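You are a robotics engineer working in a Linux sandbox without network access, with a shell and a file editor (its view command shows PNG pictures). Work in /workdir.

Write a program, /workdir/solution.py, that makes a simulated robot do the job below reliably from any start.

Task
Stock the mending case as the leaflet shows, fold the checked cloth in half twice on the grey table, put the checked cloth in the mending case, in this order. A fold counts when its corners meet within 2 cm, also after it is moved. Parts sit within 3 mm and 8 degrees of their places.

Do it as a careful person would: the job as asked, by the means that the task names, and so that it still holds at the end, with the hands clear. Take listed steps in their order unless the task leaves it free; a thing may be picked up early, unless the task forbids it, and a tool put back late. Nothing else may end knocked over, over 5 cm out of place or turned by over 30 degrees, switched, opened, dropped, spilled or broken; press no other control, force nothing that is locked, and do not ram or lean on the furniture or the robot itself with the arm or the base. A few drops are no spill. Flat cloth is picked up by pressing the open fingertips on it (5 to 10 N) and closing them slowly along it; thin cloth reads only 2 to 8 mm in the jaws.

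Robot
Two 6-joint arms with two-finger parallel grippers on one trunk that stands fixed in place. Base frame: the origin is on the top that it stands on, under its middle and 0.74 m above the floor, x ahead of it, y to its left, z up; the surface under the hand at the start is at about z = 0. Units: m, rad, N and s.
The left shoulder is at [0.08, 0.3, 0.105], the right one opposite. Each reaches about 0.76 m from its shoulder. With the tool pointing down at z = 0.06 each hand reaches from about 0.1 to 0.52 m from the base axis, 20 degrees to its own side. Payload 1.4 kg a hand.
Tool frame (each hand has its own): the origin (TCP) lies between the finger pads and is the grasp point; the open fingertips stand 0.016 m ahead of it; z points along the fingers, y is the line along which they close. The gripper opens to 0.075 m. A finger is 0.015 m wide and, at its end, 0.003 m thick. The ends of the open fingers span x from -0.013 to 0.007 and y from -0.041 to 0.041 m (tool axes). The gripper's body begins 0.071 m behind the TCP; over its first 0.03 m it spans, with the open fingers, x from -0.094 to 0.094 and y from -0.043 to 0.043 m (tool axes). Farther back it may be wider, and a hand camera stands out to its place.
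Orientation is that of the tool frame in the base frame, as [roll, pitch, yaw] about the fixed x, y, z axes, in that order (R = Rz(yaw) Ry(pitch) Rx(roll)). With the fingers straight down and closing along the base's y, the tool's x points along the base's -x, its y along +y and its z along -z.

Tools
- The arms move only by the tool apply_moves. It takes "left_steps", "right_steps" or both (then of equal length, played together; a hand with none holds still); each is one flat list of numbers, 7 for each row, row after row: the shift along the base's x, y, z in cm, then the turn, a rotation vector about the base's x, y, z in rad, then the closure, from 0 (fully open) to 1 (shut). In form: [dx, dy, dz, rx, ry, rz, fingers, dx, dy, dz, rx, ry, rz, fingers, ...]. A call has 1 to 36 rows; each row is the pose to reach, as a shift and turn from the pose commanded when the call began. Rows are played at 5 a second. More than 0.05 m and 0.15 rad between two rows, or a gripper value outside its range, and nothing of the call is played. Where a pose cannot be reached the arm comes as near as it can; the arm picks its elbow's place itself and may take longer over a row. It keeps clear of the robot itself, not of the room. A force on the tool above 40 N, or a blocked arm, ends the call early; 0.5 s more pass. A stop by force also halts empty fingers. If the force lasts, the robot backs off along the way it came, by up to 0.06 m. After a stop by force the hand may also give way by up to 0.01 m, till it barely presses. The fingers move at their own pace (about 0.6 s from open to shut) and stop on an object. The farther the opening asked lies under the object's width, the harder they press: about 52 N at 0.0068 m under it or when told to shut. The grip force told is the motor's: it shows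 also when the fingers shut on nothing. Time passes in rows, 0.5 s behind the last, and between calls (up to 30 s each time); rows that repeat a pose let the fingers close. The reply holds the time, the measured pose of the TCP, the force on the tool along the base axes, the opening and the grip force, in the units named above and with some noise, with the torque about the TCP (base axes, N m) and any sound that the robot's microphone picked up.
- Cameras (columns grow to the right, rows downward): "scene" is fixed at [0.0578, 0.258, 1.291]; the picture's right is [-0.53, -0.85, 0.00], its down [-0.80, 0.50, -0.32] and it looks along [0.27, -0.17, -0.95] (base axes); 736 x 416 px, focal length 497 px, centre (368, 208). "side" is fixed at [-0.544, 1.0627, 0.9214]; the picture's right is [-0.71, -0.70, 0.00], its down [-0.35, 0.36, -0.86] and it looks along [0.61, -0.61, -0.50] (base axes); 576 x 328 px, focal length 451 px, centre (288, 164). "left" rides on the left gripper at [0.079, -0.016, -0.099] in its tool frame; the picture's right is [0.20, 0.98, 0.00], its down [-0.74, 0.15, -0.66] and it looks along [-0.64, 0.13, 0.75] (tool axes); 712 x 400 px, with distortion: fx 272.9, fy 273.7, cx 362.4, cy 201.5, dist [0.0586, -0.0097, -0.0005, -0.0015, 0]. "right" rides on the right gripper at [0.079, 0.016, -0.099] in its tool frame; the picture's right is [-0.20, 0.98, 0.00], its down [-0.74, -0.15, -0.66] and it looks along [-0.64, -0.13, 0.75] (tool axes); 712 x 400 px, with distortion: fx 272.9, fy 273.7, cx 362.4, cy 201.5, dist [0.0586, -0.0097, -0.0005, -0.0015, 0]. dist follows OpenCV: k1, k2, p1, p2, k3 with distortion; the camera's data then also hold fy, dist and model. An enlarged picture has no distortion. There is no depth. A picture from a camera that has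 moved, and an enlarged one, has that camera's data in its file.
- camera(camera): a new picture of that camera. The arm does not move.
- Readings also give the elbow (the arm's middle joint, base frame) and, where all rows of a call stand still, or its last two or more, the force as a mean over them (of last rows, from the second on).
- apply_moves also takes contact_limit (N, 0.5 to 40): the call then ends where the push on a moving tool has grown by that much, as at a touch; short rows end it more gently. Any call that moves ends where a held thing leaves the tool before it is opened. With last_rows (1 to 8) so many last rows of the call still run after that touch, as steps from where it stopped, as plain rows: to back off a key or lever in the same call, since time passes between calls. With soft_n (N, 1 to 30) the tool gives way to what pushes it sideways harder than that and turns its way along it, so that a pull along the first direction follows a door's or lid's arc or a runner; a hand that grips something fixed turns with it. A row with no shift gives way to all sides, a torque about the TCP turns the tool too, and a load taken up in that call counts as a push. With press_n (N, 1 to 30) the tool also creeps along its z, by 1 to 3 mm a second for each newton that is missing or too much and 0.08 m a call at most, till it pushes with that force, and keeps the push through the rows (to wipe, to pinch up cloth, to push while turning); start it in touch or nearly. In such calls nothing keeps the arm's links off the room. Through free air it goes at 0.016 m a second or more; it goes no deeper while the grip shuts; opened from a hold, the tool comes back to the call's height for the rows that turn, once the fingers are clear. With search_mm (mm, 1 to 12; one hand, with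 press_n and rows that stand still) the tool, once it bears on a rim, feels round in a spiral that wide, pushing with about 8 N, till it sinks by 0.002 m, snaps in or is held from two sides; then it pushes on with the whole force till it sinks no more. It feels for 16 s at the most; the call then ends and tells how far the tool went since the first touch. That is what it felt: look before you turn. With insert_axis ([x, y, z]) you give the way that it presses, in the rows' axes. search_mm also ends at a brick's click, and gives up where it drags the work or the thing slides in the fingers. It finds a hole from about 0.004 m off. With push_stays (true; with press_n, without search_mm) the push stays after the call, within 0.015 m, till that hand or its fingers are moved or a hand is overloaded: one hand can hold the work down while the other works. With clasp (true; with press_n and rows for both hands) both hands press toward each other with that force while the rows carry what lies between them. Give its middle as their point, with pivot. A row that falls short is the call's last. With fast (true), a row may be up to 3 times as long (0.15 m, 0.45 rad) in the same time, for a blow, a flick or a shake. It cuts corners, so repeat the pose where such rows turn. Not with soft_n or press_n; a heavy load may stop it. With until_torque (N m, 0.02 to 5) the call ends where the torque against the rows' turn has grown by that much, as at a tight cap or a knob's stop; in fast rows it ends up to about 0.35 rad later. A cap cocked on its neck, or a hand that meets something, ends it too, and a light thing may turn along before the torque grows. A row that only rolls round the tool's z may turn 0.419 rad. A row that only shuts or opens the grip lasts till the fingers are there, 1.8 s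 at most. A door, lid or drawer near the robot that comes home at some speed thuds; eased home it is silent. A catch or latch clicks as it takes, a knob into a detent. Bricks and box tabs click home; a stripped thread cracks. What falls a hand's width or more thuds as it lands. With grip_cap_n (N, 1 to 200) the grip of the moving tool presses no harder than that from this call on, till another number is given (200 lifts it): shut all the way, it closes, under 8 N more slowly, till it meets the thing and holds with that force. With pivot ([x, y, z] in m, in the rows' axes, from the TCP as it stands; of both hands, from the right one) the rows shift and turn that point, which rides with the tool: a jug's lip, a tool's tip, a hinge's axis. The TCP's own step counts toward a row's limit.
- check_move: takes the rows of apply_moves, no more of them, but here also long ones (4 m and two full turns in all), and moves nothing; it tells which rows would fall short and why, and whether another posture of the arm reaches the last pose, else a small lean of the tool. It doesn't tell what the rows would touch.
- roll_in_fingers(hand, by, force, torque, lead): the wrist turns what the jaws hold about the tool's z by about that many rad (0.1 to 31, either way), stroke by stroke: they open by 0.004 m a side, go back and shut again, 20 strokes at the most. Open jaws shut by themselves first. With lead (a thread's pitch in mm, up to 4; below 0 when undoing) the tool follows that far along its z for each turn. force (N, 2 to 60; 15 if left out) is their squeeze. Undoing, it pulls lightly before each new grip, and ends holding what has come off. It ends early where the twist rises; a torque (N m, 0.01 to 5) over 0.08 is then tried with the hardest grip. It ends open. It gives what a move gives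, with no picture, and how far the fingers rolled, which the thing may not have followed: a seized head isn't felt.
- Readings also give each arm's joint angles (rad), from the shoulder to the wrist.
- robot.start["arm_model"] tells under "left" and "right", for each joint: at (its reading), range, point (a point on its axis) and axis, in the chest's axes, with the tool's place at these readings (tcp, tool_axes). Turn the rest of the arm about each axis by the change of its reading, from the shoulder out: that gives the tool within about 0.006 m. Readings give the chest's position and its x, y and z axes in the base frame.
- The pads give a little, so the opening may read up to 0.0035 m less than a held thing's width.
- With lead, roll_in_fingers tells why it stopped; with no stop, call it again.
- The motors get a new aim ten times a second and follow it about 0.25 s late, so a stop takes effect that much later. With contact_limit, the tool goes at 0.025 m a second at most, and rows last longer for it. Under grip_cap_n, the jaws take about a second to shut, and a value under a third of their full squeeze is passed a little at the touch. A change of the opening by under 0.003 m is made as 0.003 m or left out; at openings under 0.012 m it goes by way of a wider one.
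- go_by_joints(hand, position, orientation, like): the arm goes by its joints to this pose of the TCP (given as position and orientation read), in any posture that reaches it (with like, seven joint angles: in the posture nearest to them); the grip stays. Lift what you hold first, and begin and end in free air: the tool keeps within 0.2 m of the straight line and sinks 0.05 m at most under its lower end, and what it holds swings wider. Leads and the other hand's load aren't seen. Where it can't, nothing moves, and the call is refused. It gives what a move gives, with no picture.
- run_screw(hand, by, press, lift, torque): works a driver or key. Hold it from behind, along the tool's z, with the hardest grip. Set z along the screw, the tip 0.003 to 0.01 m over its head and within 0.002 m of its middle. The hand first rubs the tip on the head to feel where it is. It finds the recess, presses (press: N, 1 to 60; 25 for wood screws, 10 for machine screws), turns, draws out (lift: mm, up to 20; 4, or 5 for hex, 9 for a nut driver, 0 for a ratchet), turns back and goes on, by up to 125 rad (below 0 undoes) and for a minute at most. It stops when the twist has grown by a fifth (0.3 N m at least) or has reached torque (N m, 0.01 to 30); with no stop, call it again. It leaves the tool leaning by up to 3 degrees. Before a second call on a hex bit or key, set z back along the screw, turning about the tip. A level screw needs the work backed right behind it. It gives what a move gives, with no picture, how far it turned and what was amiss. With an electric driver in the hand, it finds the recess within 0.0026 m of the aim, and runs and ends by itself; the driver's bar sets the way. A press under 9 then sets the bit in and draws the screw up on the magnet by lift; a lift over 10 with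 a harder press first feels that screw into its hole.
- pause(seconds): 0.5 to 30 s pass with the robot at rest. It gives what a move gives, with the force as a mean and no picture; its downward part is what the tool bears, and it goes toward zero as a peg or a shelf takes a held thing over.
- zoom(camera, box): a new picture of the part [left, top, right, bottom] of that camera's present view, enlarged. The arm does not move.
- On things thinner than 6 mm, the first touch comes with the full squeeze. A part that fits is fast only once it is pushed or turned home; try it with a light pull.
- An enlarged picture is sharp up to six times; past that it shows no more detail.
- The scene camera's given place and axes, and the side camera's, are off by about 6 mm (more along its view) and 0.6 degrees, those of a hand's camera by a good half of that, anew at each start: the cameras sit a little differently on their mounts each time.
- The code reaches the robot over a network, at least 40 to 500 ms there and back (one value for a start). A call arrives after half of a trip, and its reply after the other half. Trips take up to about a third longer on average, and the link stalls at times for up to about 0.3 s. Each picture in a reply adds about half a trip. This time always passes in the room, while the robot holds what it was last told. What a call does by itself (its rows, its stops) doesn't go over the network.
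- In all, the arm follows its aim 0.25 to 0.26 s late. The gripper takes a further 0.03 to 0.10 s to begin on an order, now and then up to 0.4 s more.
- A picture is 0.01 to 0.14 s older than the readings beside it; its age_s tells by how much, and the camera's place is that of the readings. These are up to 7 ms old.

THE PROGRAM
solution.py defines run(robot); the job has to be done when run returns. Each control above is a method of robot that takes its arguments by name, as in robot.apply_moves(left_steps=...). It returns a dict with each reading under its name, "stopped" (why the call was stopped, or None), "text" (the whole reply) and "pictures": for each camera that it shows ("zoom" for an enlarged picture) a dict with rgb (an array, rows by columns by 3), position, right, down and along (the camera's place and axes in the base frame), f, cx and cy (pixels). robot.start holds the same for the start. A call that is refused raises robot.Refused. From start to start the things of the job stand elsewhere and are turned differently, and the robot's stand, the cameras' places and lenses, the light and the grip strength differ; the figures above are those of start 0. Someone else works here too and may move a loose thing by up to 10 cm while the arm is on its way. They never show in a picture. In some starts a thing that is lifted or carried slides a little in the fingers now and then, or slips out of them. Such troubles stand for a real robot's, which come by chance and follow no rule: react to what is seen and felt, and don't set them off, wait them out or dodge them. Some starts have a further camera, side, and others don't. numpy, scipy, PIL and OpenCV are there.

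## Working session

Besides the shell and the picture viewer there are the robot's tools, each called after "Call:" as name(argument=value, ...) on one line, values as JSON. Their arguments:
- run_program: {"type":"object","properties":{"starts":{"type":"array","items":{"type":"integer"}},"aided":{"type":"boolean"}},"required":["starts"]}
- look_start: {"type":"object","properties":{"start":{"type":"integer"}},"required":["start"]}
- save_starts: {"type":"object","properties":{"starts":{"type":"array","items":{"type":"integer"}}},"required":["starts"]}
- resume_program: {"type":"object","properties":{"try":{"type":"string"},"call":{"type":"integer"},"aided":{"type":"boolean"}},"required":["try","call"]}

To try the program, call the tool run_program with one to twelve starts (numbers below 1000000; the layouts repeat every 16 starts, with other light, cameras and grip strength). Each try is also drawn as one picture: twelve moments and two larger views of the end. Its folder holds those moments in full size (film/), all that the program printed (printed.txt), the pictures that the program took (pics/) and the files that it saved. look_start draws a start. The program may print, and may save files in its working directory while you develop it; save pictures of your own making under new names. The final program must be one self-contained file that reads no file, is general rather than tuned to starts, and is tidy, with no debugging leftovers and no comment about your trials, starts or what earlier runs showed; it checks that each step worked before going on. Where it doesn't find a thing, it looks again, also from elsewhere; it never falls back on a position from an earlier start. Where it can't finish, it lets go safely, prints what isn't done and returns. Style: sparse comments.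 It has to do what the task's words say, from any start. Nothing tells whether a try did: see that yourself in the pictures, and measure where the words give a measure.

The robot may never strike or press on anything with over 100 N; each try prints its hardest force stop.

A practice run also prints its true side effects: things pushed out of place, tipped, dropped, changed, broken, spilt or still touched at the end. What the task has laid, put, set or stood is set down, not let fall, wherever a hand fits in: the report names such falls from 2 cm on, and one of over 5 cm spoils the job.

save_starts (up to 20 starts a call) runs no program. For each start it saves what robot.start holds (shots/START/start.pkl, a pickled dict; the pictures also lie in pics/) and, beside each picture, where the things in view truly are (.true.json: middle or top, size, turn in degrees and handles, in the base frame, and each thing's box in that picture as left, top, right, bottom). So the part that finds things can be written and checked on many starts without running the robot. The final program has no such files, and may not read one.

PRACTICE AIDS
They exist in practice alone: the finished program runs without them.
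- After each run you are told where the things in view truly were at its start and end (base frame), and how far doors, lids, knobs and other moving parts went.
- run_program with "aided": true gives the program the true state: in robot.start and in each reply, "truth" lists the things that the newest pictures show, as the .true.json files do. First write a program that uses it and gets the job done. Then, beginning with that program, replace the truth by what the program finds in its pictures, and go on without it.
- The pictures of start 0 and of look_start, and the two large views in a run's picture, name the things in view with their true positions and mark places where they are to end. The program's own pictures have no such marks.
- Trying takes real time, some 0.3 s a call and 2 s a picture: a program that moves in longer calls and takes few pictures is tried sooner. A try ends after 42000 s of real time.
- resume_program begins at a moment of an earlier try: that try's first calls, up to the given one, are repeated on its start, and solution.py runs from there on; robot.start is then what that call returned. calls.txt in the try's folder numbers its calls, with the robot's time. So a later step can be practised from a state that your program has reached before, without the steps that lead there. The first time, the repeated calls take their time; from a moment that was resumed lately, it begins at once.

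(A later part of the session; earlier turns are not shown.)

Call:
run_program(starts=[0,2,6,9,13,29,45,61,141,157,173,189], aided=true)

```text
start 0: the program ran to its end; ended at 591 s after 285 calls; force stops 0; side effects: none; picture: runs/155_start0/film.png
truly, at the start (base frame, m): cotton spool middle [0.608, -0.289, 0.017], turned -85.0 degrees; cotton spool middle [0.57, -0.341, 0.017], turned -99.0 degrees; cotton spool middle [0.171, -0.197, 0.017], turned 55.0 degrees; cotton spool middle [0.337, -0.315, 0.017], turned 88.0 degrees; cotton spool middle [0.617, -0.213, 0.017], turned -111.0 degrees; pin pot middle [0.293, -0.381, 0.013], turned 149.0 degrees; thimble middle [0.333, -0.47, 0.011], turned -112.0 degrees; needle tube middle [0.398, -0.299, 0.031], turned 33.0 degrees; tape measure middle [0.475, -0.467, 0.008], turned -158.0 degrees; checked cloth middle [0.386, 0.232, 0.001], its own corners [[0.227, 0.417, 0.002], [0.205, 0.084, 0.001], [0.536, 0.055, 0.001], [0.559, 0.388, 0.001]], 100% lying open; grey table top [0.348, 0.08, 0.0], turned -90.0 degrees; mending case top [0.441, -0.142, 0.005], turned -90.0 degrees; mending case middle [0.398, -0.142, 0.017], turned -90.0 degrees; mending kit leaflet middle [0.647, 0.203, 0.143], turned -90.0 degrees
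truly, at the end (base frame, m): cotton spool middle [0.608, -0.289, 0.017], turned -85.0 degrees; cotton spool middle [0.57, -0.341, 0.017], turned -99.0 degrees; cotton spool middle [0.171, -0.197, 0.017], turned 55.0 degrees; cotton spool middle [0.337, -0.315, 0.017], turned 88.0 degrees; cotton spool middle [0.617, -0.213, 0.017], turned -111.0 degrees; pin pot middle [0.293, -0.381, 0.013], turned 149.0 degrees; thimble middle [0.333, -0.47, 0.011], turned -112.0 degrees; needle tube middle [0.398, -0.299, 0.031], turned 33.0 degrees; tape measure middle [0.475, -0.467, 0.008], turned -158.0 degrees; checked cloth middle [0.439, -0.146, 0.009], its own corners [[0.353, -0.082, 0.019], [0.36, -0.073, 0.006], [0.363, -0.071, 0.007], [0.361, -0.074, 0.014]], 28% lying open; grey table top [0.348, 0.08, 0.0], turned -90.0 degrees; mending case top [0.441, -0.142, 0.005], turned -90.0 degrees; mending kit leaflet middle [0.647, 0.203, 0.143], turned -90.0 degrees

start 2: the program ran to its end; ended at 396 s after 244 calls; force stops 0; side effects: none; picture: runs/155_start2/film.png
truly, at the start (base frame, m): cotton spool middle [0.306, -0.59, 0.017], turned 42.0 degrees; cotton spool middle [0.118, -0.582, 0.017], turned -128.0 degrees; cotton spool middle [0.396, -0.587, 0.017], turned -150.0 degrees; cotton spool middle [-0.015, -0.398, 0.017], turned 23.0 degrees; cotton spool middle [0.114, -0.524, 0.017], turned 66.0 degrees; pin pot middle [0.403, -0.642, 0.013], turned 72.0 degrees; thimble middle [0.24, -0.616, 0.011], turned 137.0 degrees; needle tube middle [0.537, -0.478, 0.031], turned -17.0 degrees; tape measure middle [0.127, -0.659, 0.008], turned 171.0 degrees; checked cloth middle [0.277, -0.04, 0.001], its own corners [[0.059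, 0.07, 0.002], [0.166, -0.246, 0.001], [0.483, -0.146, 0.001], [0.377, 0.17, 0.001]], 100% lying open; grey table top [0.298, -0.17, 0.0], turned -90.0 degrees; mending case top [0.391, -0.392, 0.005], turned -90.0 degrees; mending case middle [0.348, -0.392, 0.017], turned -90.0 degrees; mending kit leaflet middle [0.613, -0.023, 0.143], turned -88.0 degrees
truly, at the end (base frame, m): cotton spool middle [0.306, -0.59, 0.017], turned 42.0 degrees; cotton spool middle [0.118, -0.582, 0.017], turned -128.0 degrees; cotton spool middle [0.396, -0.587, 0.017], turned -150.0 degrees; cotton spool middle [-0.015, -0.398, 0.017], turned 23.0 degrees; cotton spool middle [0.114, -0.524, 0.017], turned 66.0 degrees; pin pot middle [0.403, -0.642, 0.013], turned 72.0 degrees; thimble middle [0.24, -0.616, 0.011], turned 137.0 degrees; needle tube middle [0.537, -0.478, 0.031], turned -17.0 degrees; tape measure middle [0.127, -0.659, 0.008], turned 171.0 degrees; checked cloth middle [0.398, -0.39, 0.01], its own corners [[0.325, -0.308, 0.014], [0.326, -0.305, 0.007], [0.334, -0.302, 0.007], [0.332, -0.305, 0.011]], 27% lying open; grey table top [0.298, -0.17, 0.0], turned -90.0 degrees; mending case top [0.391, -0.392, 0.005], turned -90.0 degrees; mending kit leaflet middle [0.613, -0.023, 0.143], turned -88.0 degrees; mending case middle [0.348, -0.392, 0.017], turned -90.0 degrees

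start 6: the program ran to its end; ended at 488 s after 311 calls; force stops 0; side effects: none; picture: runs/155_start6/film.png
truly, at the start (base frame, m): cotton spool middle [0.381, -0.362, 0.017], turned -148.0 degrees; cotton spool middle [0.199, -0.219, 0.017], turned 176.0 degrees; cotton spool middle [0.358, -0.48, 0.017], turned -150.0 degrees; cotton spool middle [0.137, -0.377, 0.017], turned 28.0 degrees; cotton spool middle [0.444, -0.449, 0.017], turned 179.0 degrees; pin pot middle [0.237, -0.303, 0.013], turned 19.0 degrees; thimble middle [0.129, -0.243, 0.011], turned -41.0 degrees; needle tube middle [0.496, -0.3, 0.031], turned -67.0 degrees; tape measure middle [0.555, -0.318, 0.008], turned -37.0 degrees; checked cloth middle [0.4, 0.235, 0.001], its own corners [[0.222, 0.401, 0.002], [0.237, 0.067, 0.001], [0.569, 0.076, 0.001], [0.554, 0.409, 0.001]], 100% lying open; grey table top [0.348, 0.08, 0.0], turned -90.0 degrees; mending case top [0.441, -0.142, 0.005], turned -90.0 degrees; mending case middle [0.398, -0.142, 0.017], turned -90.0 degrees; mending kit leaflet middle [0.666, 0.253, 0.143], turned -89.0 degrees
truly, at the end (base frame, m): cotton spool middle [0.381, -0.362, 0.017], turned -148.0 degrees; cotton spool middle [0.199, -0.219, 0.017], turned 176.0 degrees; cotton spool middle [0.358, -0.48, 0.017], turned -150.0 degrees; cotton spool middle [0.137, -0.377, 0.017], turned 28.0 degrees; cotton spool middle [0.444, -0.449, 0.017], turned 179.0 degrees; pin pot middle [0.237, -0.303, 0.013], turned 19.0 degrees; thimble middle [0.129, -0.243, 0.011], turned -41.0 degrees; needle tube middle [0.496, -0.3, 0.031], turned -67.0 degrees; tape measure middle [0.555, -0.318, 0.008], turned -37.0 degrees; checked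 cloth middle [0.431, -0.135, 0.01], its own corners [[0.347, -0.072, 0.014], [0.356, -0.054, 0.006], [0.361, -0.049, 0.008], [0.36, -0.061, 0.014]], 28% lying open; grey table top [0.348, 0.08, 0.0], turned -90.0 degrees; mending case top [0.441, -0.142, 0.005], turned -90.0 degrees; mending case middle [0.398, -0.142, 0.017], turned -90.0 degrees

start 9: the program ran to its end; ended at 445 s after 236 calls; force stops 0; side effects: none; picture: runs/155_start9/film.png
truly, at the start (base frame, m): cotton spool middle [0.367, -0.557, 0.017], turned -92.0 degrees; cotton spool middle [0.422, -0.606, 0.017], turned 103.0 degrees; cotton spool middle [0.454, -0.67, 0.017], turned 170.0 degrees; cotton spool middle [0.14, -0.508, 0.017], turned 2.0 degrees; cotton spool middle [0.188, -0.489, 0.017], turned 12.0 degrees; pin pot middle [0.661, -0.443, 0.013], turned 84.0 degrees; thimble middle [0.395, -0.515, 0.011], turned 91.0 degrees; needle tube middle [0.45, -0.559, 0.031], turned -173.0 degrees; tape measure middle [0.298, -0.525, 0.008], turned -175.0 degrees; checked cloth middle [0.336, 0.042, 0.001], its own corners [[0.105, 0.118, 0.002], [0.256, -0.179, 0.001], [0.555, -0.034, 0.001], [0.404, 0.264, 0.001]], 100% lying open; grey table top [0.348, -0.12, 0.0], turned -90.0 degrees; mending case top [0.441, -0.342, 0.005], turned -90.0 degrees; mending kit leaflet middle [0.66, 0.069, 0.143], turned -92.0 degrees; mending case middle [0.398, -0.342, 0.017], turned -90.0 degrees
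truly, at the end (base frame, m): cotton spool middle [0.367, -0.557, 0.017], turned -92.0 degrees; cotton spool middle [0.422, -0.606, 0.017], turned 103.0 degrees; cotton spool middle [0.454, -0.67, 0.017], turned 170.0 degrees; cotton spool middle [0.14, -0.508, 0.017], turned 2.0 degrees; cotton spool middle [0.188, -0.489, 0.017], turned 12.0 degrees; pin pot middle [0.661, -0.443, 0.013], turned 84.0 degrees; thimble middle [0.395, -0.515, 0.011], turned 91.0 degrees; needle tube middle [0.45, -0.559, 0.031], turned -173.0 degrees; tape measure middle [0.298, -0.525, 0.008], turned -175.0 degrees; checked cloth middle [0.468, -0.358, 0.01], its own corners [[0.404, -0.274, 0.016], [0.399, -0.275, 0.006], [0.406, -0.27, 0.006], [0.406, -0.271, 0.015]], 26% lying open; grey table top [0.348, -0.12, 0.0], turned -90.0 degrees; mending case top [0.441, -0.342, 0.005], turned -90.0 degrees; mending kit leaflet middle [0.66, 0.069, 0.143], turned -92.0 degrees; mending case middle [0.398, -0.342, 0.017], turned -90.0 degrees

start 13: the program ran to its end; ended at 417 s after 243 calls; force stops 0; side effects: none; picture: runs/155_start13/film.png
truly, at the start (base frame, m): cotton spool middle [0.056, -0.473, 0.017], turned -27.0 degrees; cotton spool middle [0.288, -0.62, 0.017], turned 107.0 degrees; cotton spool middle [0.468, -0.498, 0.017], turned 150.0 degrees; cotton spool middle [0.14, -0.47, 0.017], turned 128.0 degrees; cotton spool middle [0.198, -0.545, 0.017], turned -156.0 degrees; pin pot middle [0.396, -0.567, 0.013], turned 113.0 degrees; thimble middle [0.585, -0.343, 0.011], turned 150.0 degrees; needle tube middle [0.487, -0.581, 0.031], turned -117.0 degrees; tape measure middle [0.256, -0.475, 0.008], turned 70.0 degrees;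 checked cloth middle [0.334, 0.066, 0.001], its own corners [[0.168, 0.244, 0.002], [0.159, -0.089, 0.001], [0.491, -0.105, 0.001], [0.5, 0.229, 0.001]], 100% lying open; grey table top [0.298, -0.07, 0.0], turned -90.0 degrees; mending case top [0.391, -0.292, 0.005], turned -90.0 degrees; mending kit leaflet middle [0.613, 0.055, 0.143], turned -87.0 degrees
truly, at the end (base frame, m): cotton spool middle [0.056, -0.473, 0.017], turned -27.0 degrees; cotton spool middle [0.288, -0.62, 0.017], turned 107.0 degrees; cotton spool middle [0.468, -0.498, 0.017], turned 150.0 degrees; cotton spool middle [0.14, -0.47, 0.017], turned 128.0 degrees; cotton spool middle [0.198, -0.545, 0.017], turned -156.0 degrees; pin pot middle [0.396, -0.567, 0.013], turned 113.0 degrees; thimble middle [0.585, -0.343, 0.011], turned 150.0 degrees; needle tube middle [0.487, -0.581, 0.031], turned -117.0 degrees; tape measure middle [0.256, -0.475, 0.008], turned 70.0 degrees; checked cloth middle [0.407, -0.303, 0.01], its own corners [[0.329, -0.233, 0.022], [0.329, -0.228, 0.006], [0.332, -0.225, 0.007], [0.334, -0.228, 0.016]], 27% lying open; grey table top [0.298, -0.07, 0.0], turned -90.0 degrees; mending case top [0.391, -0.292, 0.005], turned -90.0 degrees; mending kit leaflet middle [0.613, 0.055, 0.143], turned -87.0 degrees

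start 29: the program ran to its end; ended at 402 s after 237 calls; force stops 0; side effects: none; picture: runs/155_start29/film.png
truly, at the start (base frame, m): cotton spool middle [0.056, -0.473, 0.017], turned -27.0 degrees; cotton spool middle [0.288, -0.62, 0.017], turned 107.0 degrees; cotton spool middle [0.468, -0.498, 0.017], turned 150.0 degrees; cotton spool middle [0.14, -0.47, 0.017], turned 128.0 degrees; cotton spool middle [0.198, -0.545, 0.017], turned -156.0 degrees; pin pot middle [0.396, -0.567, 0.013], turned 113.0 degrees; thimble middle [0.585, -0.343, 0.011], turned 150.0 degrees; needle tube middle [0.487, -0.581, 0.031], turned -117.0 degrees; tape measure middle [0.256, -0.475, 0.008], turned 70.0 degrees; checked cloth middle [0.334, 0.066, 0.001], its own corners [[0.168, 0.244, 0.002], [0.159, -0.089, 0.001], [0.491, -0.105, 0.001], [0.5, 0.229, 0.001]], 100% lying open; grey table top [0.298, -0.07, 0.0], turned -90.0 degrees; mending case top [0.391, -0.292, 0.005], turned -90.0 degrees; mending kit leaflet middle [0.613, 0.055, 0.143], turned -87.0 degrees
truly, at the end (base frame, m): cotton spool middle [0.056, -0.473, 0.017], turned -27.0 degrees; cotton spool middle [0.288, -0.62, 0.017], turned 107.0 degrees; cotton spool middle [0.468, -0.498, 0.017], turned 150.0 degrees; cotton spool middle [0.14, -0.47, 0.017], turned 128.0 degrees; cotton spool middle [0.198, -0.545, 0.017], turned -156.0 degrees; pin pot middle [0.396, -0.567, 0.013], turned 113.0 degrees; thimble middle [0.585, -0.343, 0.011], turned 150.0 degrees; needle tube middle [0.487, -0.581, 0.031], turned -117.0 degrees; tape measure middle [0.256, -0.475, 0.008], turned 70.0 degrees; checked cloth middle [0.413, -0.304, 0.009], its own corners [[0.355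, -0.22, 0.013], [0.34, -0.224, 0.006], [0.343, -0.216, 0.006], [0.348, -0.217, 0.014]], 27% lying open; grey table top [0.298, -0.07, 0.0], turned -90.0 degrees; mending case top [0.391, -0.292, 0.005], turned -90.0 degrees

start 45: the program ran to its end; ended at 424 s after 253 calls; force stops 0; side effects: none; picture: runs/155_start45/film.png
truly, at the start (base frame, m): cotton spool middle [0.056, -0.473, 0.017], turned -27.0 degrees; cotton spool middle [0.288, -0.62, 0.017], turned 107.0 degrees; cotton spool middle [0.468, -0.498, 0.017], turned 150.0 degrees; cotton spool middle [0.14, -0.47, 0.017], turned 128.0 degrees; cotton spool middle [0.198, -0.545, 0.017], turned -156.0 degrees; pin pot middle [0.396, -0.567, 0.013], turned 113.0 degrees; thimble middle [0.585, -0.343, 0.011], turned 150.0 degrees; needle tube middle [0.487, -0.581, 0.031], turned -117.0 degrees; tape measure middle [0.256, -0.475, 0.008], turned 70.0 degrees; checked cloth middle [0.334, 0.066, 0.001], its own corners [[0.168, 0.244, 0.002], [0.159, -0.089, 0.001], [0.491, -0.105, 0.001], [0.5, 0.229, 0.001]], 100% lying open; grey table top [0.298, -0.07, 0.0], turned -90.0 degrees; mending case top [0.391, -0.292, 0.005], turned -90.0 degrees; mending kit leaflet middle [0.613, 0.055, 0.143], turned -87.0 degrees
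truly, at the end (base frame, m): cotton spool middle [0.056, -0.473, 0.017], turned -27.0 degrees; cotton spool middle [0.288, -0.62, 0.017], turned 107.0 degrees; cotton spool middle [0.468, -0.498, 0.017], turned 150.0 degrees; cotton spool middle [0.198, -0.545, 0.017], turned -156.0 degrees; pin pot middle [0.396, -0.567, 0.013], turned 113.0 degrees; thimble middle [0.585, -0.343, 0.011], turned 150.0 degrees; needle tube middle [0.487, -0.581, 0.031], turned -117.0 degrees; tape measure middle [0.256, -0.475, 0.008], turned 70.0 degrees; checked cloth middle [0.393, -0.288, 0.01], its own corners [[0.31, -0.219, 0.013], [0.318, -0.209, 0.006], [0.322, -0.205, 0.006], [0.321, -0.209, 0.013]], 27% lying open; grey table top [0.298, -0.07, 0.0], turned -90.0 degrees; mending case top [0.391, -0.292, 0.005], turned -90.0 degrees; mending kit leaflet middle [0.613, 0.055, 0.143], turned -87.0 degrees

start 61: the program ran to its end; ended at 415 s after 243 calls; force stops 0; side effects: none; picture: runs/155_start61/film.png
truly, at the start (base frame, m): cotton spool middle [0.056, -0.473, 0.017], turned -27.0 degrees; cotton spool middle [0.288, -0.62, 0.017], turned 107.0 degrees; cotton spool middle [0.468, -0.498, 0.017], turned 150.0 degrees; cotton spool middle [0.14, -0.47, 0.017], turned 128.0 degrees; cotton spool middle [0.198, -0.545, 0.017], turned -156.0 degrees; pin pot middle [0.396, -0.567, 0.013], turned 113.0 degrees; thimble middle [0.585, -0.343, 0.011], turned 150.0 degrees; needle tube middle [0.487, -0.581, 0.031], turned -117.0 degrees; tape measure middle [0.256, -0.475, 0.008], turned 70.0 degrees; checked cloth middle [0.334, 0.066, 0.001], its own corners [[0.168, 0.244, 0.002], [0.159, -0.089, 0.001], [0.491, -0.105, 0.001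], [0.5, 0.229, 0.001]], 100% lying open; grey table top [0.298, -0.07, 0.0], turned -90.0 degrees; mending case top [0.391, -0.292, 0.005], turned -90.0 degrees; mending kit leaflet middle [0.613, 0.055, 0.143], turned -87.0 degrees
truly, at the end (base frame, m): cotton spool middle [0.056, -0.473, 0.017], turned -27.0 degrees; cotton spool middle [0.288, -0.62, 0.017], turned 107.0 degrees; cotton spool middle [0.468, -0.498, 0.017], turned 150.0 degrees; cotton spool middle [0.14, -0.47, 0.017], turned 128.0 degrees; cotton spool middle [0.198, -0.545, 0.017], turned -156.0 degrees; pin pot middle [0.396, -0.567, 0.013], turned 113.0 degrees; thimble middle [0.585, -0.343, 0.011], turned 150.0 degrees; needle tube middle [0.487, -0.581, 0.031], turned -117.0 degrees; tape measure middle [0.256, -0.475, 0.008], turned 70.0 degrees; checked cloth middle [0.414, -0.304, 0.01], its own corners [[0.346, -0.225, 0.019], [0.338, -0.228, 0.006], [0.341, -0.222, 0.006], [0.345, -0.221, 0.017]], 27% lying open; grey table top [0.298, -0.07, 0.0], turned -90.0 degrees; mending case top [0.391, -0.292, 0.005], turned -90.0 degrees

start 141: the program ran to its end; ended at 408 s after 244 calls; force stops 0; side effects: none; picture: runs/155_start141/film.png
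truly, at the start (base frame, m): cotton spool middle [0.056, -0.473, 0.017], turned -27.0 degrees; cotton spool middle [0.288, -0.62, 0.017], turned 107.0 degrees; cotton spool middle [0.468, -0.498, 0.017], turned 150.0 degrees; cotton spool middle [0.14, -0.47, 0.017], turned 128.0 degrees; cotton spool middle [0.198, -0.545, 0.017], turned -156.0 degrees; pin pot middle [0.396, -0.567, 0.013], turned 113.0 degrees; thimble middle [0.585, -0.343, 0.011], turned 150.0 degrees; needle tube middle [0.487, -0.581, 0.031], turned -117.0 degrees; tape measure middle [0.256, -0.475, 0.008], turned 70.0 degrees; checked cloth middle [0.334, 0.066, 0.001], its own corners [[0.168, 0.244, 0.002], [0.159, -0.089, 0.001], [0.491, -0.105, 0.001], [0.5, 0.229, 0.001]], 100% lying open; grey table top [0.298, -0.07, 0.0], turned -90.0 degrees; mending case top [0.391, -0.292, 0.005], turned -90.0 degrees; mending kit leaflet middle [0.613, 0.055, 0.143], turned -87.0 degrees; mending case middle [0.348, -0.292, 0.017], turned -90.0 degrees
truly, at the end (base frame, m): cotton spool middle [0.056, -0.473, 0.017], turned -27.0 degrees; cotton spool middle [0.288, -0.62, 0.017], turned 107.0 degrees; cotton spool middle [0.468, -0.498, 0.017], turned 150.0 degrees; cotton spool middle [0.14, -0.47, 0.017], turned 128.0 degrees; cotton spool middle [0.198, -0.545, 0.017], turned -156.0 degrees; pin pot middle [0.396, -0.567, 0.013], turned 113.0 degrees; thimble middle [0.585, -0.343, 0.011], turned 150.0 degrees; needle tube middle [0.487, -0.581, 0.031], turned -117.0 degrees; tape measure middle [0.256, -0.475, 0.008], turned 70.0 degrees; checked cloth middle [0.407, -0.306, 0.01], its own corners [[0.326, -0.232, 0.018], [0.33, -0.23, 0.006], [0.33, -0.224, 0.007], [0.332,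 -0.226, 0.016]], 28% lying open; grey table top [0.298, -0.07, 0.0], turned -90.0 degrees; mending case top [0.391, -0.292, 0.005], turned -90.0 degrees; mending kit leaflet middle [0.613, 0.055, 0.143], turned -87.0 degrees

start 157: the program ran to its end; ended at 393 s after 238 calls; force stops 0; side effects: none; picture: runs/155_start157/film.png
truly, at the start (base frame, m): cotton spool middle [0.056, -0.473, 0.017], turned -27.0 degrees; cotton spool middle [0.288, -0.62, 0.017], turned 107.0 degrees; cotton spool middle [0.468, -0.498, 0.017], turned 150.0 degrees; cotton spool middle [0.14, -0.47, 0.017], turned 128.0 degrees; cotton spool middle [0.198, -0.545, 0.017], turned -156.0 degrees; pin pot middle [0.396, -0.567, 0.013], turned 113.0 degrees; thimble middle [0.585, -0.343, 0.011], turned 150.0 degrees; needle tube middle [0.487, -0.581, 0.031], turned -117.0 degrees; tape measure middle [0.256, -0.475, 0.008], turned 70.0 degrees; checked cloth middle [0.334, 0.066, 0.001], its own corners [[0.168, 0.244, 0.002], [0.159, -0.089, 0.001], [0.491, -0.105, 0.001], [0.5, 0.229, 0.001]], 100% lying open; grey table top [0.298, -0.07, 0.0], turned -90.0 degrees; mending case top [0.391, -0.292, 0.005], turned -90.0 degrees; mending kit leaflet middle [0.613, 0.055, 0.143], turned -87.0 degrees; mending case middle [0.348, -0.292, 0.017], turned -90.0 degrees
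truly, at the end (base frame, m): cotton spool middle [0.288, -0.62, 0.017], turned 107.0 degrees; cotton spool middle [0.468, -0.498, 0.017], turned 150.0 degrees; cotton spool middle [0.14, -0.47, 0.017], turned 128.0 degrees; cotton spool middle [0.198, -0.545, 0.017], turned -156.0 degrees; pin pot middle [0.396, -0.567, 0.013], turned 113.0 degrees; thimble middle [0.585, -0.343, 0.011], turned 150.0 degrees; needle tube middle [0.487, -0.581, 0.031], turned -117.0 degrees; tape measure middle [0.256, -0.475, 0.008], turned 70.0 degrees; checked cloth middle [0.403, -0.309, 0.011], its own corners [[0.444, -0.328, 0.011], [0.321, -0.231, 0.006], [0.318, -0.227, 0.008], [0.337, -0.215, 0.016]], 28% lying open; grey table top [0.298, -0.07, 0.0], turned -90.0 degrees; mending case top [0.391, -0.292, 0.005], turned -90.0 degrees

start 173: the program ran to its end; ended at 491 s after 243 calls; force stops 0; side effects: none; picture: runs/155_start173/film.png
truly, at the start (base frame, m): cotton spool middle [0.056, -0.473, 0.017], turned -27.0 degrees; cotton spool middle [0.288, -0.62, 0.017], turned 107.0 degrees; cotton spool middle [0.468, -0.498, 0.017], turned 150.0 degrees; cotton spool middle [0.14, -0.47, 0.017], turned 128.0 degrees; cotton spool middle [0.198, -0.545, 0.017], turned -156.0 degrees; pin pot middle [0.396, -0.567, 0.013], turned 113.0 degrees; thimble middle [0.585, -0.343, 0.011], turned 150.0 degrees; needle tube middle [0.487, -0.581, 0.031], turned -117.0 degrees; tape measure middle [0.256, -0.475, 0.008], turned 70.0 degrees; checked cloth middle [0.334, 0.066, 0.001], its own corners [[0.168, 0.244, 0.002], [0.159, -0.089, 0.001], [0.491, -0.105, 0.001], [0.5, 0.229, 0.001]], 100% lying open; grey table top [0.298, -0.07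, 0.0], turned -90.0 degrees; mending case top [0.391, -0.292, 0.005], turned -90.0 degrees; mending kit leaflet middle [0.613, 0.055, 0.143], turned -87.0 degrees; mending case middle [0.348, -0.292, 0.017], turned -90.0 degrees
truly, at the end (base frame, m): cotton spool middle [0.056, -0.473, 0.017], turned -27.0 degrees; cotton spool middle [0.288, -0.62, 0.017], turned 107.0 degrees; cotton spool middle [0.468, -0.498, 0.017], turned 150.0 degrees; cotton spool middle [0.14, -0.47, 0.017], turned 128.0 degrees; cotton spool middle [0.198, -0.545, 0.017], turned -156.0 degrees; pin pot middle [0.396, -0.567, 0.013], turned 113.0 degrees; thimble middle [0.585, -0.343, 0.011], turned 150.0 degrees; needle tube middle [0.487, -0.581, 0.031], turned -117.0 degrees; tape measure middle [0.256, -0.475, 0.008], turned 70.0 degrees; checked cloth middle [0.412, -0.304, 0.01], its own corners [[0.339, -0.228, 0.02], [0.336, -0.226, 0.006], [0.337, -0.217, 0.007], [0.339, -0.22, 0.017]], 28% lying open; grey table top [0.298, -0.07, 0.0], turned -90.0 degrees; mending case top [0.391, -0.292, 0.005], turned -90.0 degrees; mending kit leaflet middle [0.613, 0.055, 0.143], turned -87.0 degrees

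start 189: the program ran to its end; ended at 428 s after 251 calls; force stops 0; side effects: none; picture: runs/155_start189/film.png
truly, at the start (base frame, m): cotton spool middle [0.056, -0.473, 0.017], turned -27.0 degrees; cotton spool middle [0.288, -0.62, 0.017], turned 107.0 degrees; cotton spool middle [0.468, -0.498, 0.017], turned 150.0 degrees; cotton spool middle [0.14, -0.47, 0.017], turned 128.0 degrees; cotton spool middle [0.198, -0.545, 0.017], turned -156.0 degrees; pin pot middle [0.396, -0.567, 0.013], turned 113.0 degrees; thimble middle [0.585, -0.343, 0.011], turned 150.0 degrees; needle tube middle [0.487, -0.581, 0.031], turned -117.0 degrees; tape measure middle [0.256, -0.475, 0.008], turned 70.0 degrees; checked cloth middle [0.334, 0.066, 0.001], its own corners [[0.168, 0.244, 0.002], [0.159, -0.089, 0.001], [0.491, -0.105, 0.001], [0.5, 0.229, 0.001]], 100% lying open; grey table top [0.298, -0.07, 0.0], turned -90.0 degrees; mending case top [0.391, -0.292, 0.005], turned -90.0 degrees; mending kit leaflet middle [0.613, 0.055, 0.143], turned -87.0 degrees; mending case middle [0.348, -0.292, 0.017], turned -90.0 degrees
truly, at the end (base frame, m): cotton spool middle [0.056, -0.473, 0.017], turned -27.0 degrees; cotton spool middle [0.288, -0.62, 0.017], turned 107.0 degrees; cotton spool middle [0.468, -0.498, 0.017], turned 150.0 degrees; cotton spool middle [0.14, -0.47, 0.017], turned 128.0 degrees; cotton spool middle [0.198, -0.545, 0.017], turned -156.0 degrees; pin pot middle [0.396, -0.567, 0.013], turned 113.0 degrees; thimble middle [0.585, -0.343, 0.011], turned 150.0 degrees; needle tube middle [0.487, -0.581, 0.031], turned -117.0 degrees; tape measure middle [0.256, -0.475, 0.008], turned 70.0 degrees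; checked cloth middle [0.401, -0.292, 0.01], its own corners [[0.402, -0.233, 0.022], [0.323, -0.215, 0.006], [0.322, -0.207, 0.008], [0.321, -0.216, 0.022]], 27% lying open; grey table top [0.298, -0.07, 0.0], turned -90.0 degrees; mending case top [0.391, -0.292, 0.005], turned -90.0 degrees; mending kit leaflet middle [0.613, 0.055, 0.143], turned -87.0 degrees
```

```bash
cd /workdir && python3 f11.py 155; for d in runs/155_*; do echo "${d#runs/155_start}: $(grep -E ' G |TROUBLE|CRASH' $d/log.txt | sed -E 's/^[0-9]+ [0-9]+s +//; s/ e-?[0-9]+,-?[0-9]+//' | cut -c1-90 | tr '\n' '|') F$(grep 'cloth ' $d/log.txt | tail -1 | sed -E 's/.*max ([0-9]+).*/\1/')"; done
```

```text
155/141 dp 30,17 in 32,35 tip -14,4 g 2.9 2.7 sz 10,17 L 20 > 2,2,12 -1,1,10 M 12
155/2 dp 30,17 in 34,33 tip -13,5 g 2.2 2.5 sz 8,15 L 24 > 8,3,11 1,1,9 M 15
155/29 dp 31,18 in 31,33 tip -16,5 g 2.9 2.6 sz 9,14 L 21 > -8,10,10 -8,3,14 M 18
155/0 dp 32,21 in 27,27 tip -11,4 g 2.9 2.4 sz 11,13 L 24 > 8,0,10 2,-2,8 M 13
155/9 dp 32,20 in 29,31 tip -12,8 g 2.7 2.7 sz 10,21 L 20 > 0,0,12 -6,-1,10 M 14
155/61 dp 33,21 in 29,29 tip -13,6 g 3.0 2.7 sz 11,19 L 20 > -4,8,12 -5,4,10 M 14
155/13 dp 34,23 in 31,29 tip -12,8 g 2.4 2.8 sz 10,20 L 23 > 4,3,12 -2,2,10 M 14
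155/173 dp 35,22 in 30,32 tip -12,4 g 2.5 2.5 sz 10,21 L 20 > 2,4,12 -4,0,12 M 14
155/6 dp 35,23 in 31,33 tip -12,-2 g 2.7 3.0 sz 13,14 L 25 > 15,-2,10 7,-2,8 M 20
155/45 dp 36,23 in 30,30 tip -12,5 g 2.9 2.6 sz 10,8 L 15 > 6,0,10 0,1,10 M 13
0: G 0:8,-2,9 3:2,-3,8 M13 s0.83 m13,1|G 0:6,-6,7 3:1,-4,6 M12 s0.86 m9,1|G 0:4,-8,11 3:2,-4,6 M15 s0.76 m8,5| F19
13: G 0:5,2,12 3:-1,2,10 M14 s0.85 m11,-2|G 0:2,0,12 3:-1,2,8 M12 s0.86 m8,-1|G 0:0,-2,12 3:-1,2,8 M14 s0.75 m10,-1| F17
141: G 0:2,2,11 3:-1,1,10 M12 s0.88 m9,0|G 0:1,0,9 3:-1,2,7 M10 s0.86 m8,1|G 0:-2,-1,12 3:-2,2,8 M13 s0.85 m8,0| F14
157: G 0:116,126,7 3:-15,28,14 M174 s0.49 m12,0|G 0:116,126,7 3:-15,28,14 M174 s0.49 m12,0|G 0:116,126,7 3:-15,28,14 M174 s0.49 m12,0| F24
173: G 0:2,4,13 3:-3,1,12 M14 s0.86 m7,1|G 0:0,0,8 3:-4,0,7 M10 s0.88 m6,0|G 0:-3,-1,8 3:-5,0,7 M11 s0.87 m8,-2| F17
189: G 0:109,117,5 3:7,4,20 M165 s0.73 m9,17|G 0:105,114,5 3:5,-2,16 M160 s0.76 m7,15|G 0:102,112,5 3:3,-5,13 M156 s0.73 m8,13| F85
2: G 0:8,2,11 3:1,1,9 M15 s0.83 m12,-1|G 0:7,-3,10 3:0,0,4 M13 s0.85 m9,-3|G 0:4,-7,7 3:0,0,4 M12 s0.80 m12,-2| F12
29: G 0:-5,11,10 3:-7,4,14 M18 s0.84 m0,10|G 0:-7,11,5 3:-7,2,8 M15 s0.84 m0,11|G 0:-9,9,6 3:-8,1,6 M16 s0.80 m1,10| F17
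45: G 0:6,-1,10 3:1,1,10 M13 s0.84 m11,0|G 0:4,-3,10 3:0,0,10 M12 s0.83 m9,1|G 0:-2,-12,6 3:-2,-3,3 M14 s0.88 m5,0| F19
6: G 0:14,-4,10 3:7,-3,8 M21 s0.73 m16,9|G 0:13,-8,10 3:7,-3,7 M20 s0.66 m15,6|G 0:13,-8,10 3:7,-3,7 M20 s0.66 m15,6| F27
61: G 0:-3,8,12 3:-5,5,10 M15 s0.89 m0,7|G 0:-4,6,10 3:-5,3,10 M14 s0.86 m2,5|G 0:-7,3,12 3:-6,3,8 M16 s0.81 m8,1| F15
9: G 0:0,0,12 3:-6,-1,10 M14 s0.87 m5,0|G 0:-3,-3,8 3:-7,-1,8 M13 s0.83 m8,-2|G 0:-6,-6,7 3:-7,-3,5 M12 s0.80 m11,-4| F12
```

```bash
cd /workdir; cp src/7_cloth.py old/7_cloth_v10.py; cat t78.py; for s in 155_start157 155_start189 153_start2 155_start141; do echo == $s; sed -n '/STATE ready2/,/STATE fold2/p' runs/$s/log.txt | grep -E 'now (pressed|loaded|shut|lift|low)|GAP|corner r' | cut -c1-170 | head -8; done
```

```text
import sys,os,re,numpy as np
from plot import scatter
vec=lambda s:np.array([[float(x) for x in w.split(',')] for w in s.split() if w!='|'])
def rows(g):
  R=[]
  for r in sorted(os.listdir('runs')):
    if not re.match(g,r) or not os.path.exists(f'runs/{r}/log.txt'): continue
    t=open(f'runs/{r}/log.txt').read()
    if 'STATE fold2' not in t or 'now pressed' not in t: continue
    t=t[:t.index('STATE fold2')]; t=t[t.rindex('STATE ready2'):]
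    m=re.findall(r'@\S+ 3:(\S+) 2:(\S+) 1:(\S+) \| max (\d+)',t)
    if not m: continue
    m=m[-1]; d=np.array([[0,0,0]]+[[float(x) for x in w.split(',')] for w in m[:3]]); d-=d[2:].mean(0)
    P,S,Dn=[vec(re.findall(f'now {k} (.*)',t)[0]) for k in ('pressed','shut','down')]; g2=re.findall(r'GAP (\S+) (\S+)',t)[0]
    if float(g2[1])<1.3: continue
    R.append(dict(run=r,dp0=P[0,0]-P[5,0]+20,dp3=P[3,0]-P[5,0]+20,in0=P[5,1]-P[0,1],in3=P[5,1]-P[3,1],din=P[0,1]-P[3,1],ddp=P[0,0]-P[3,0],pz3=P[3,2],tip=S[5,0]-P[5,0],ltip=S[4,0]-P[4,0],pull=S[1,0]-P[1,0],gap=float(g2[1]),lgap=float(g2[0]),
      sz0=S[0,2]-S[5,2],sz3=S[3,2]-S[5,2],sx0=S[0,0]-S[5,0],sy0=S[0,1]-S[5,1],split=d[0,0]-d[1,0],sy=d[0,1]-d[1,1],x0=d[0,0],y0=d[0,1],z0=d[0,2],x3=d[1,0],y3=d[1,1],z3=d[1,2],M=int(m[3]),land=Dn[5,0]-Dn[1:3,0].mean(),landy=Dn[5,1]-Dn[1:3,1].mean()))
  return {k:np.array([r[k] for r in R]) for k in R[0]}
if __name__=='__main__':
    D=rows(sys.argv[1]); print(len(D['run']))
    scatter([(f'{y} vs {x}',eval(x,{},D),eval(y,{},D)) for y,xs in [a.split(':') for a in sys.argv[2:]] for x in xs.split(',')])
== 155_start157
115 191s  corner r see_corners 0:3,-1,1 3:-10,-2,2
119 200s  now pressed 464,-21,1 132,-32,1 128,-34,2 452,-22,2 | 441,121,2 451,10,2
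121 201s  now loaded 464,-21,1 132,-32,1 128,-34,2 452,-22,2 | 440,120,2 450,11,3
123 205s  now shut 449,-18,1 141,-31,2 142,-36,1 455,-13,1 | 429,118,3 442,13,3
124 209s  GAP 2.9 1.9
126 211s  now lift 461,26,1 141,-31,2 142,-36,1 423,-15,69 | 405,117,74 414,13,75
130 219s  now low 452,140,1 254,-12,2 255,-17,1 366,0,46 | 365,136,52 365,30,48
132 219s  corner r see_corners 1:6,5,2 2:7,-0,1
== 155_start189
115 195s  corner r see_corners 0:1,1,1 3:-10,-3,2
119 204s  now pressed 463,-28,1 131,-33,1 127,-29,4 452,-32,1 | 447,113,1 451,1,3
121 205s  now loaded 463,-28,1 131,-33,1 127,-29,4 452,-32,1 | 446,112,2 449,1,4
123 210s  now shut 458,-24,1 135,-34,1 131,-31,4 455,-21,2 | 433,109,2 441,1,3
124 213s  GAP 3.0 1.6
126 215s  now lift 462,12,1 135,-34,1 131,-31,4 425,-17,66 | 409,108,74 412,1,75
130 223s  now low 460,146,1 254,-15,1 249,-12,4 378,5,43 | 366,132,53 365,25,49
132 223s  corner r see_corners 1:17,-1,1 2:12,2,4
== 153_start2
121 177s  corner r see_corners 0:-2,-4,1 3:-18,-5,3
125 186s  now pressed 470,-60,1 138,-89,1 130,-81,3 454,-61,3 | 436,85,1 459,-24,5
129 187s  now loaded 470,-60,1 139,-89,1 130,-81,3 454,-61,3 | 435,84,0 458,-24,5
131 191s  now shut 471,-51,1 144,-83,1 143,-83,3 465,-50,6 | 426,78,2 450,-23,6
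134 194s  GAP 2.5 2.2
136 196s  now lift 470,-13,2 146,-84,1 144,-84,3 430,-46,75 | 400,76,75 420,-25,72
142 204s  now low 462,23,3 252,-62,1 251,-62,3 370,-38,57 | 366,93,53 365,-12,52
144 204s  corner r see_corners 1:3,-3,1 2:2,-3,3
== 155_start141
116 192s  corner r see_corners 0:1,-2,1 3:-12,-6,1
120 201s  now pressed 466,-29,1 135,-40,1 130,-42,2 453,-32,1 | 447,114,1 456,3,3
122 202s  now loaded 465,-29,1 135,-40,1 130,-42,2 453,-32,1 | 446,113,1 454,4,3
124 206s  now shut 445,-7,14 139,-39,1 134,-41,2 450,-25,21 | 433,110,2 442,5,4
125 210s  GAP 2.9 2.7
127 212s  now lift 420,-6,84 139,-39,1 134,-41,2 419,-25,90 | 410,111,76 417,7,75
131 220s  now low 363,12,58 256,-23,1 251,-25,2 361,-7,65 | 365,129,52 366,23,49
133 220s  corner r see_corners 1:11,2,1 2:6,-0,2
```

```bash
cd /workdir && cat t79.py; python3 t79.py right shut 300 5 153/2 154/93 154/6 153/109 153/77 153/61 154/125 153/13 154/9 154/13
```

```text
"""t79.py CAM 'tag,tag#k' size cols run/start ...: crops round corner 0 in the first CAM view after each 'now tag' of fold 2"""
from devlib import *
import re
ims=[]; size=float(sys.argv[3]); cols=int(sys.argv[4]); W=1320//cols; H=int(W*.8)
for d in sys.argv[5:]:
    d=d.replace('/','_start'); V=runviews(d); tcase=truecase(int(d.split('start')[1])%16); t=open(f'runs/{d}/log.txt').read(); t=t[t.rfind('STATE ready2')+1:]
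    for tag in sys.argv[2].split(','):
        tag,k=(tag.split('#')+[0])[:2]; at=[m.start() for m in re.finditer('now '+tag,t)][int(k)]
        m=V[int(re.search(r'view (\d+) '+sys.argv[1],t[at:])[1])]; v=load(m)
        C=apply(m['case']@inverse(tcase),[c for c in m['truth'] if 'own_corners' in c][0]['own_corners']); uv=v.project(C); c=uv[[0,3]].mean(0); s=v.scale(C[0])*size
        M=np.array([[W/s,0,W/2-c[0]*W/s],[0,W/s,H*.6-c[1]*W/s]]); im=cv2.warpAffine(bgr(v),M,(W,H),flags=cv2.INTER_CUBIC); im=cv2.convertScaleAbs(im,alpha=200/np.percentile(im,90))
        for k,col in ((0,(0,0,255)),(3,(0,255,255)),(2,(0,255,0))): dots(im,M@np.r_[uv[k],1],col,2)
        cv2.putText(im,d[9:],(2,12),0,.45,(0,0,255)); ims.append(im)
ims+=[ims[0]*0]*(-len(ims)%cols)
cv2.imwrite('v/a.png',np.vstack([np.hstack(ims[i:i+cols]) for i in range(0,len(ims),cols)]))/workdir/t79.py:11: RuntimeWarning: divide by zero encountered in scalar divide
  M=np.array([[W/s,0,W/2-c[0]*W/s],[0,W/s,H*.6-c[1]*W/s]]); im=cv2.warpAffine(bgr(v),M,(W,H),flags=cv2.INTER_CUBIC); im=cv2.convertScaleAbs(im,alpha=200/np.percentile(im,90))
```

View /workdir/v/a.png

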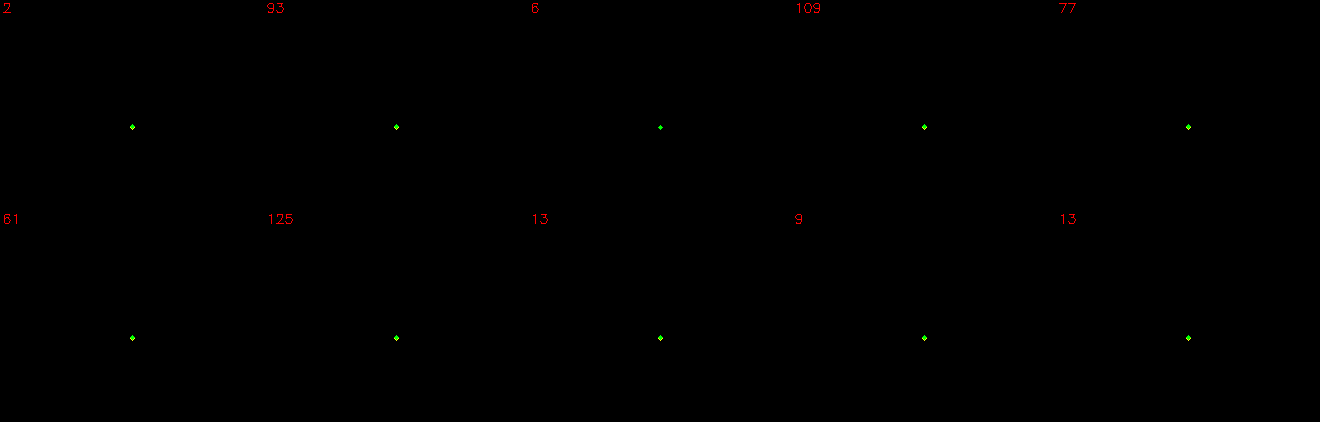

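```bash
cd /workdir && python3 t79.py right shut .11 5 153/2 154/93 154/6 153/109 153/77 153/61 154/125 153/13 154/9 154/13
```

```text
(no output)
```

View /workdir/v/a.png

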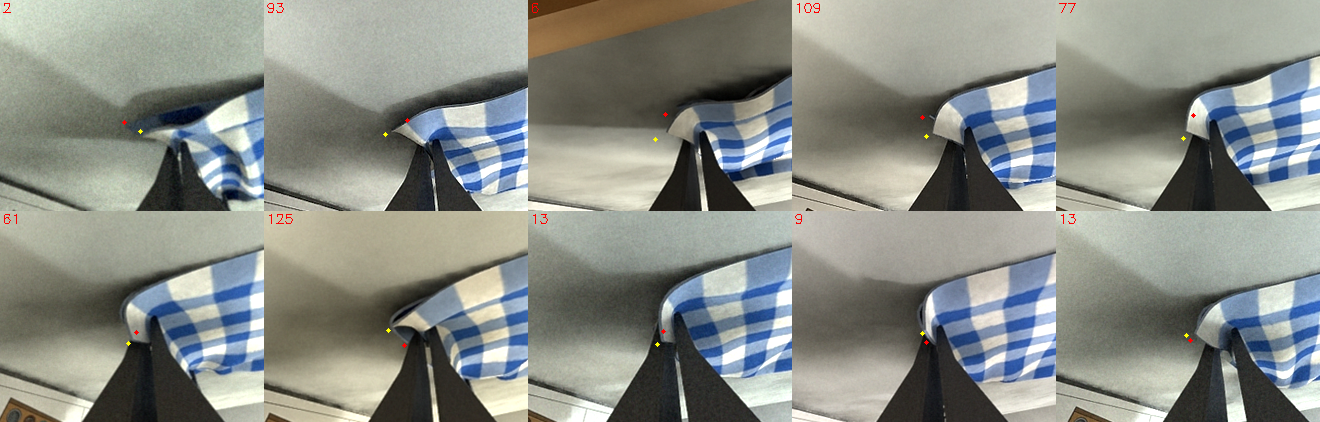

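```bash
cd /workdir && cat > e.py <<'E'
from ed import *
f='7_cloth.py'
between(f,'    def see_corner(self, toward):','    def pinch_peak(self, arm, depth):','')
between(f,'def fit_checks(view','# ----------------------------------------------------------------- folding','')
sub(f,"            self.learn_stripes()\n","")
sub(f,"self.sheet = self.stripes = self.peak = None","self.sheet = self.peak = None")
sub(f,"CLOTH, CHECK, LAYER = .333, .01665, .00105","CLOTH, LAYER = .333, .00105")
sub(f,"lag=.011, crimps=(.009, .006), ","")
E
python3 e.py; grep -n "CHECK\|stripes" src/*.py
cat > x/c27.py <<'E'

def tips(tag, arms):
    out=[]
    for a in arms:
        t=a.tool; y=t[:3,1]*np.sign(t[0,1]); m=tip(t)
        out.append('%s %.1f %.1f %.2f %.1f'%(a.side[0],a.gap*1000,(m-a.gap/2*y)[0]*1000,(m-a.gap/2*y)[2]*1000,y[2]*1000))
    dev('TIPS',tag,*out)
def pinch2(self, arms, attempt):
        depths = dict(zip(self.arms, np.add(self.DEPTHS, .002 * attempt)))
        opening = max(depths.values()) + .008
        def tool(arm, height, gap):
            return self.tool(arm, depths[arm], height, -T.get('step', .0022) / max(gap, .025), -gap)
        def pressed(arm, gap, lead=None):
            return arm.pressing(shifted(tool(arm, 0, gap), (self.LEAD if lead is None else lead) * self.onward), PINCH_FORCE)
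        for arm in arms:
            arm.set_opening(opening)
        self.rig.carry({arm: [tool(arm, .04, opening)] for arm in arms})
        self.see_corners(arms, 1)
        self.within_reach()
        for arm in arms:
            arm.settle(tool(arm, .002 + .005 * self.LAYERS, opening))
        tips('air',arms)
        self.rig.play({arm: ([arm.pressing(tool(arm, 0, opening), PINCH_FORCE * share) for share in (0, .3, .6, 1, 1)], None)
                       for arm in arms})
        tips('0',arms); dev_now(self.rig, 'pressed')
        for share in (1/3,2/3,1):
            self.rig.play({arm: ([pressed(arm, opening, share*self.LEAD)], None) for arm in arms}); tips('%.0f'%(share*self.LEAD*1000),arms)
        for gaps in np.linspace(opening, .012, 10)[1:].reshape(3,3):
            with suppress(Stopped): self.rig.play({arm: ([pressed(arm, g) for g in gaps], gaps) for arm in arms}, grip_cap_n=200)
            tips('g',arms)
        with suppress(Stopped): self.rig.play({arm: ([pressed(arm, .01)]*8, .001) for arm in arms})
        tips('g',arms)
        dev_now(self.rig, 'shut'); dev_look(arms)
        self.rig.carry({arm: [shifted(arm.tool, height * Z) for height in (0, .012)] for arm in arms}, .006)
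        dev_now(self.rig, 'raised'); dev_look(arms)
SecondFold.pinch=pinch2
E
cat > x/var.py <<'E'
_S=[0,2,6,9,13,29,77,93,109,125,157,189]
VAR={n:dict(look=1, LEAD=(.007,.014)[i%2] if n<150 else .011) for i,n in enumerate(_S)}
E
python3 bx.py x/var.py x/c27.py x/c19.py && timeout 500 python3 -u mock.py 0 2>&1 | grep -v TIGHT | tail -5; grep -c TIPS log.txt
```

```text
2554 lines
== 0
16 27s  slide [0.3    0.1698 0.    ] -0.2 left right [0.33 0.34 0.29 0.29] [0.33 0.1  0.25 0.06] expect sheet [307. 174.] 0.02 [340. 340.] 0.93
68 152s  slide [0.285  0.1348 0.    ] -1.5708 left right [0.32 0.3  0.4  0.13] [0.32 0.06 0.16 0.13] expect sheet [288. 135.] -1.50 [166. 333.] 1.00grep: log.txt: No such file or directory
```

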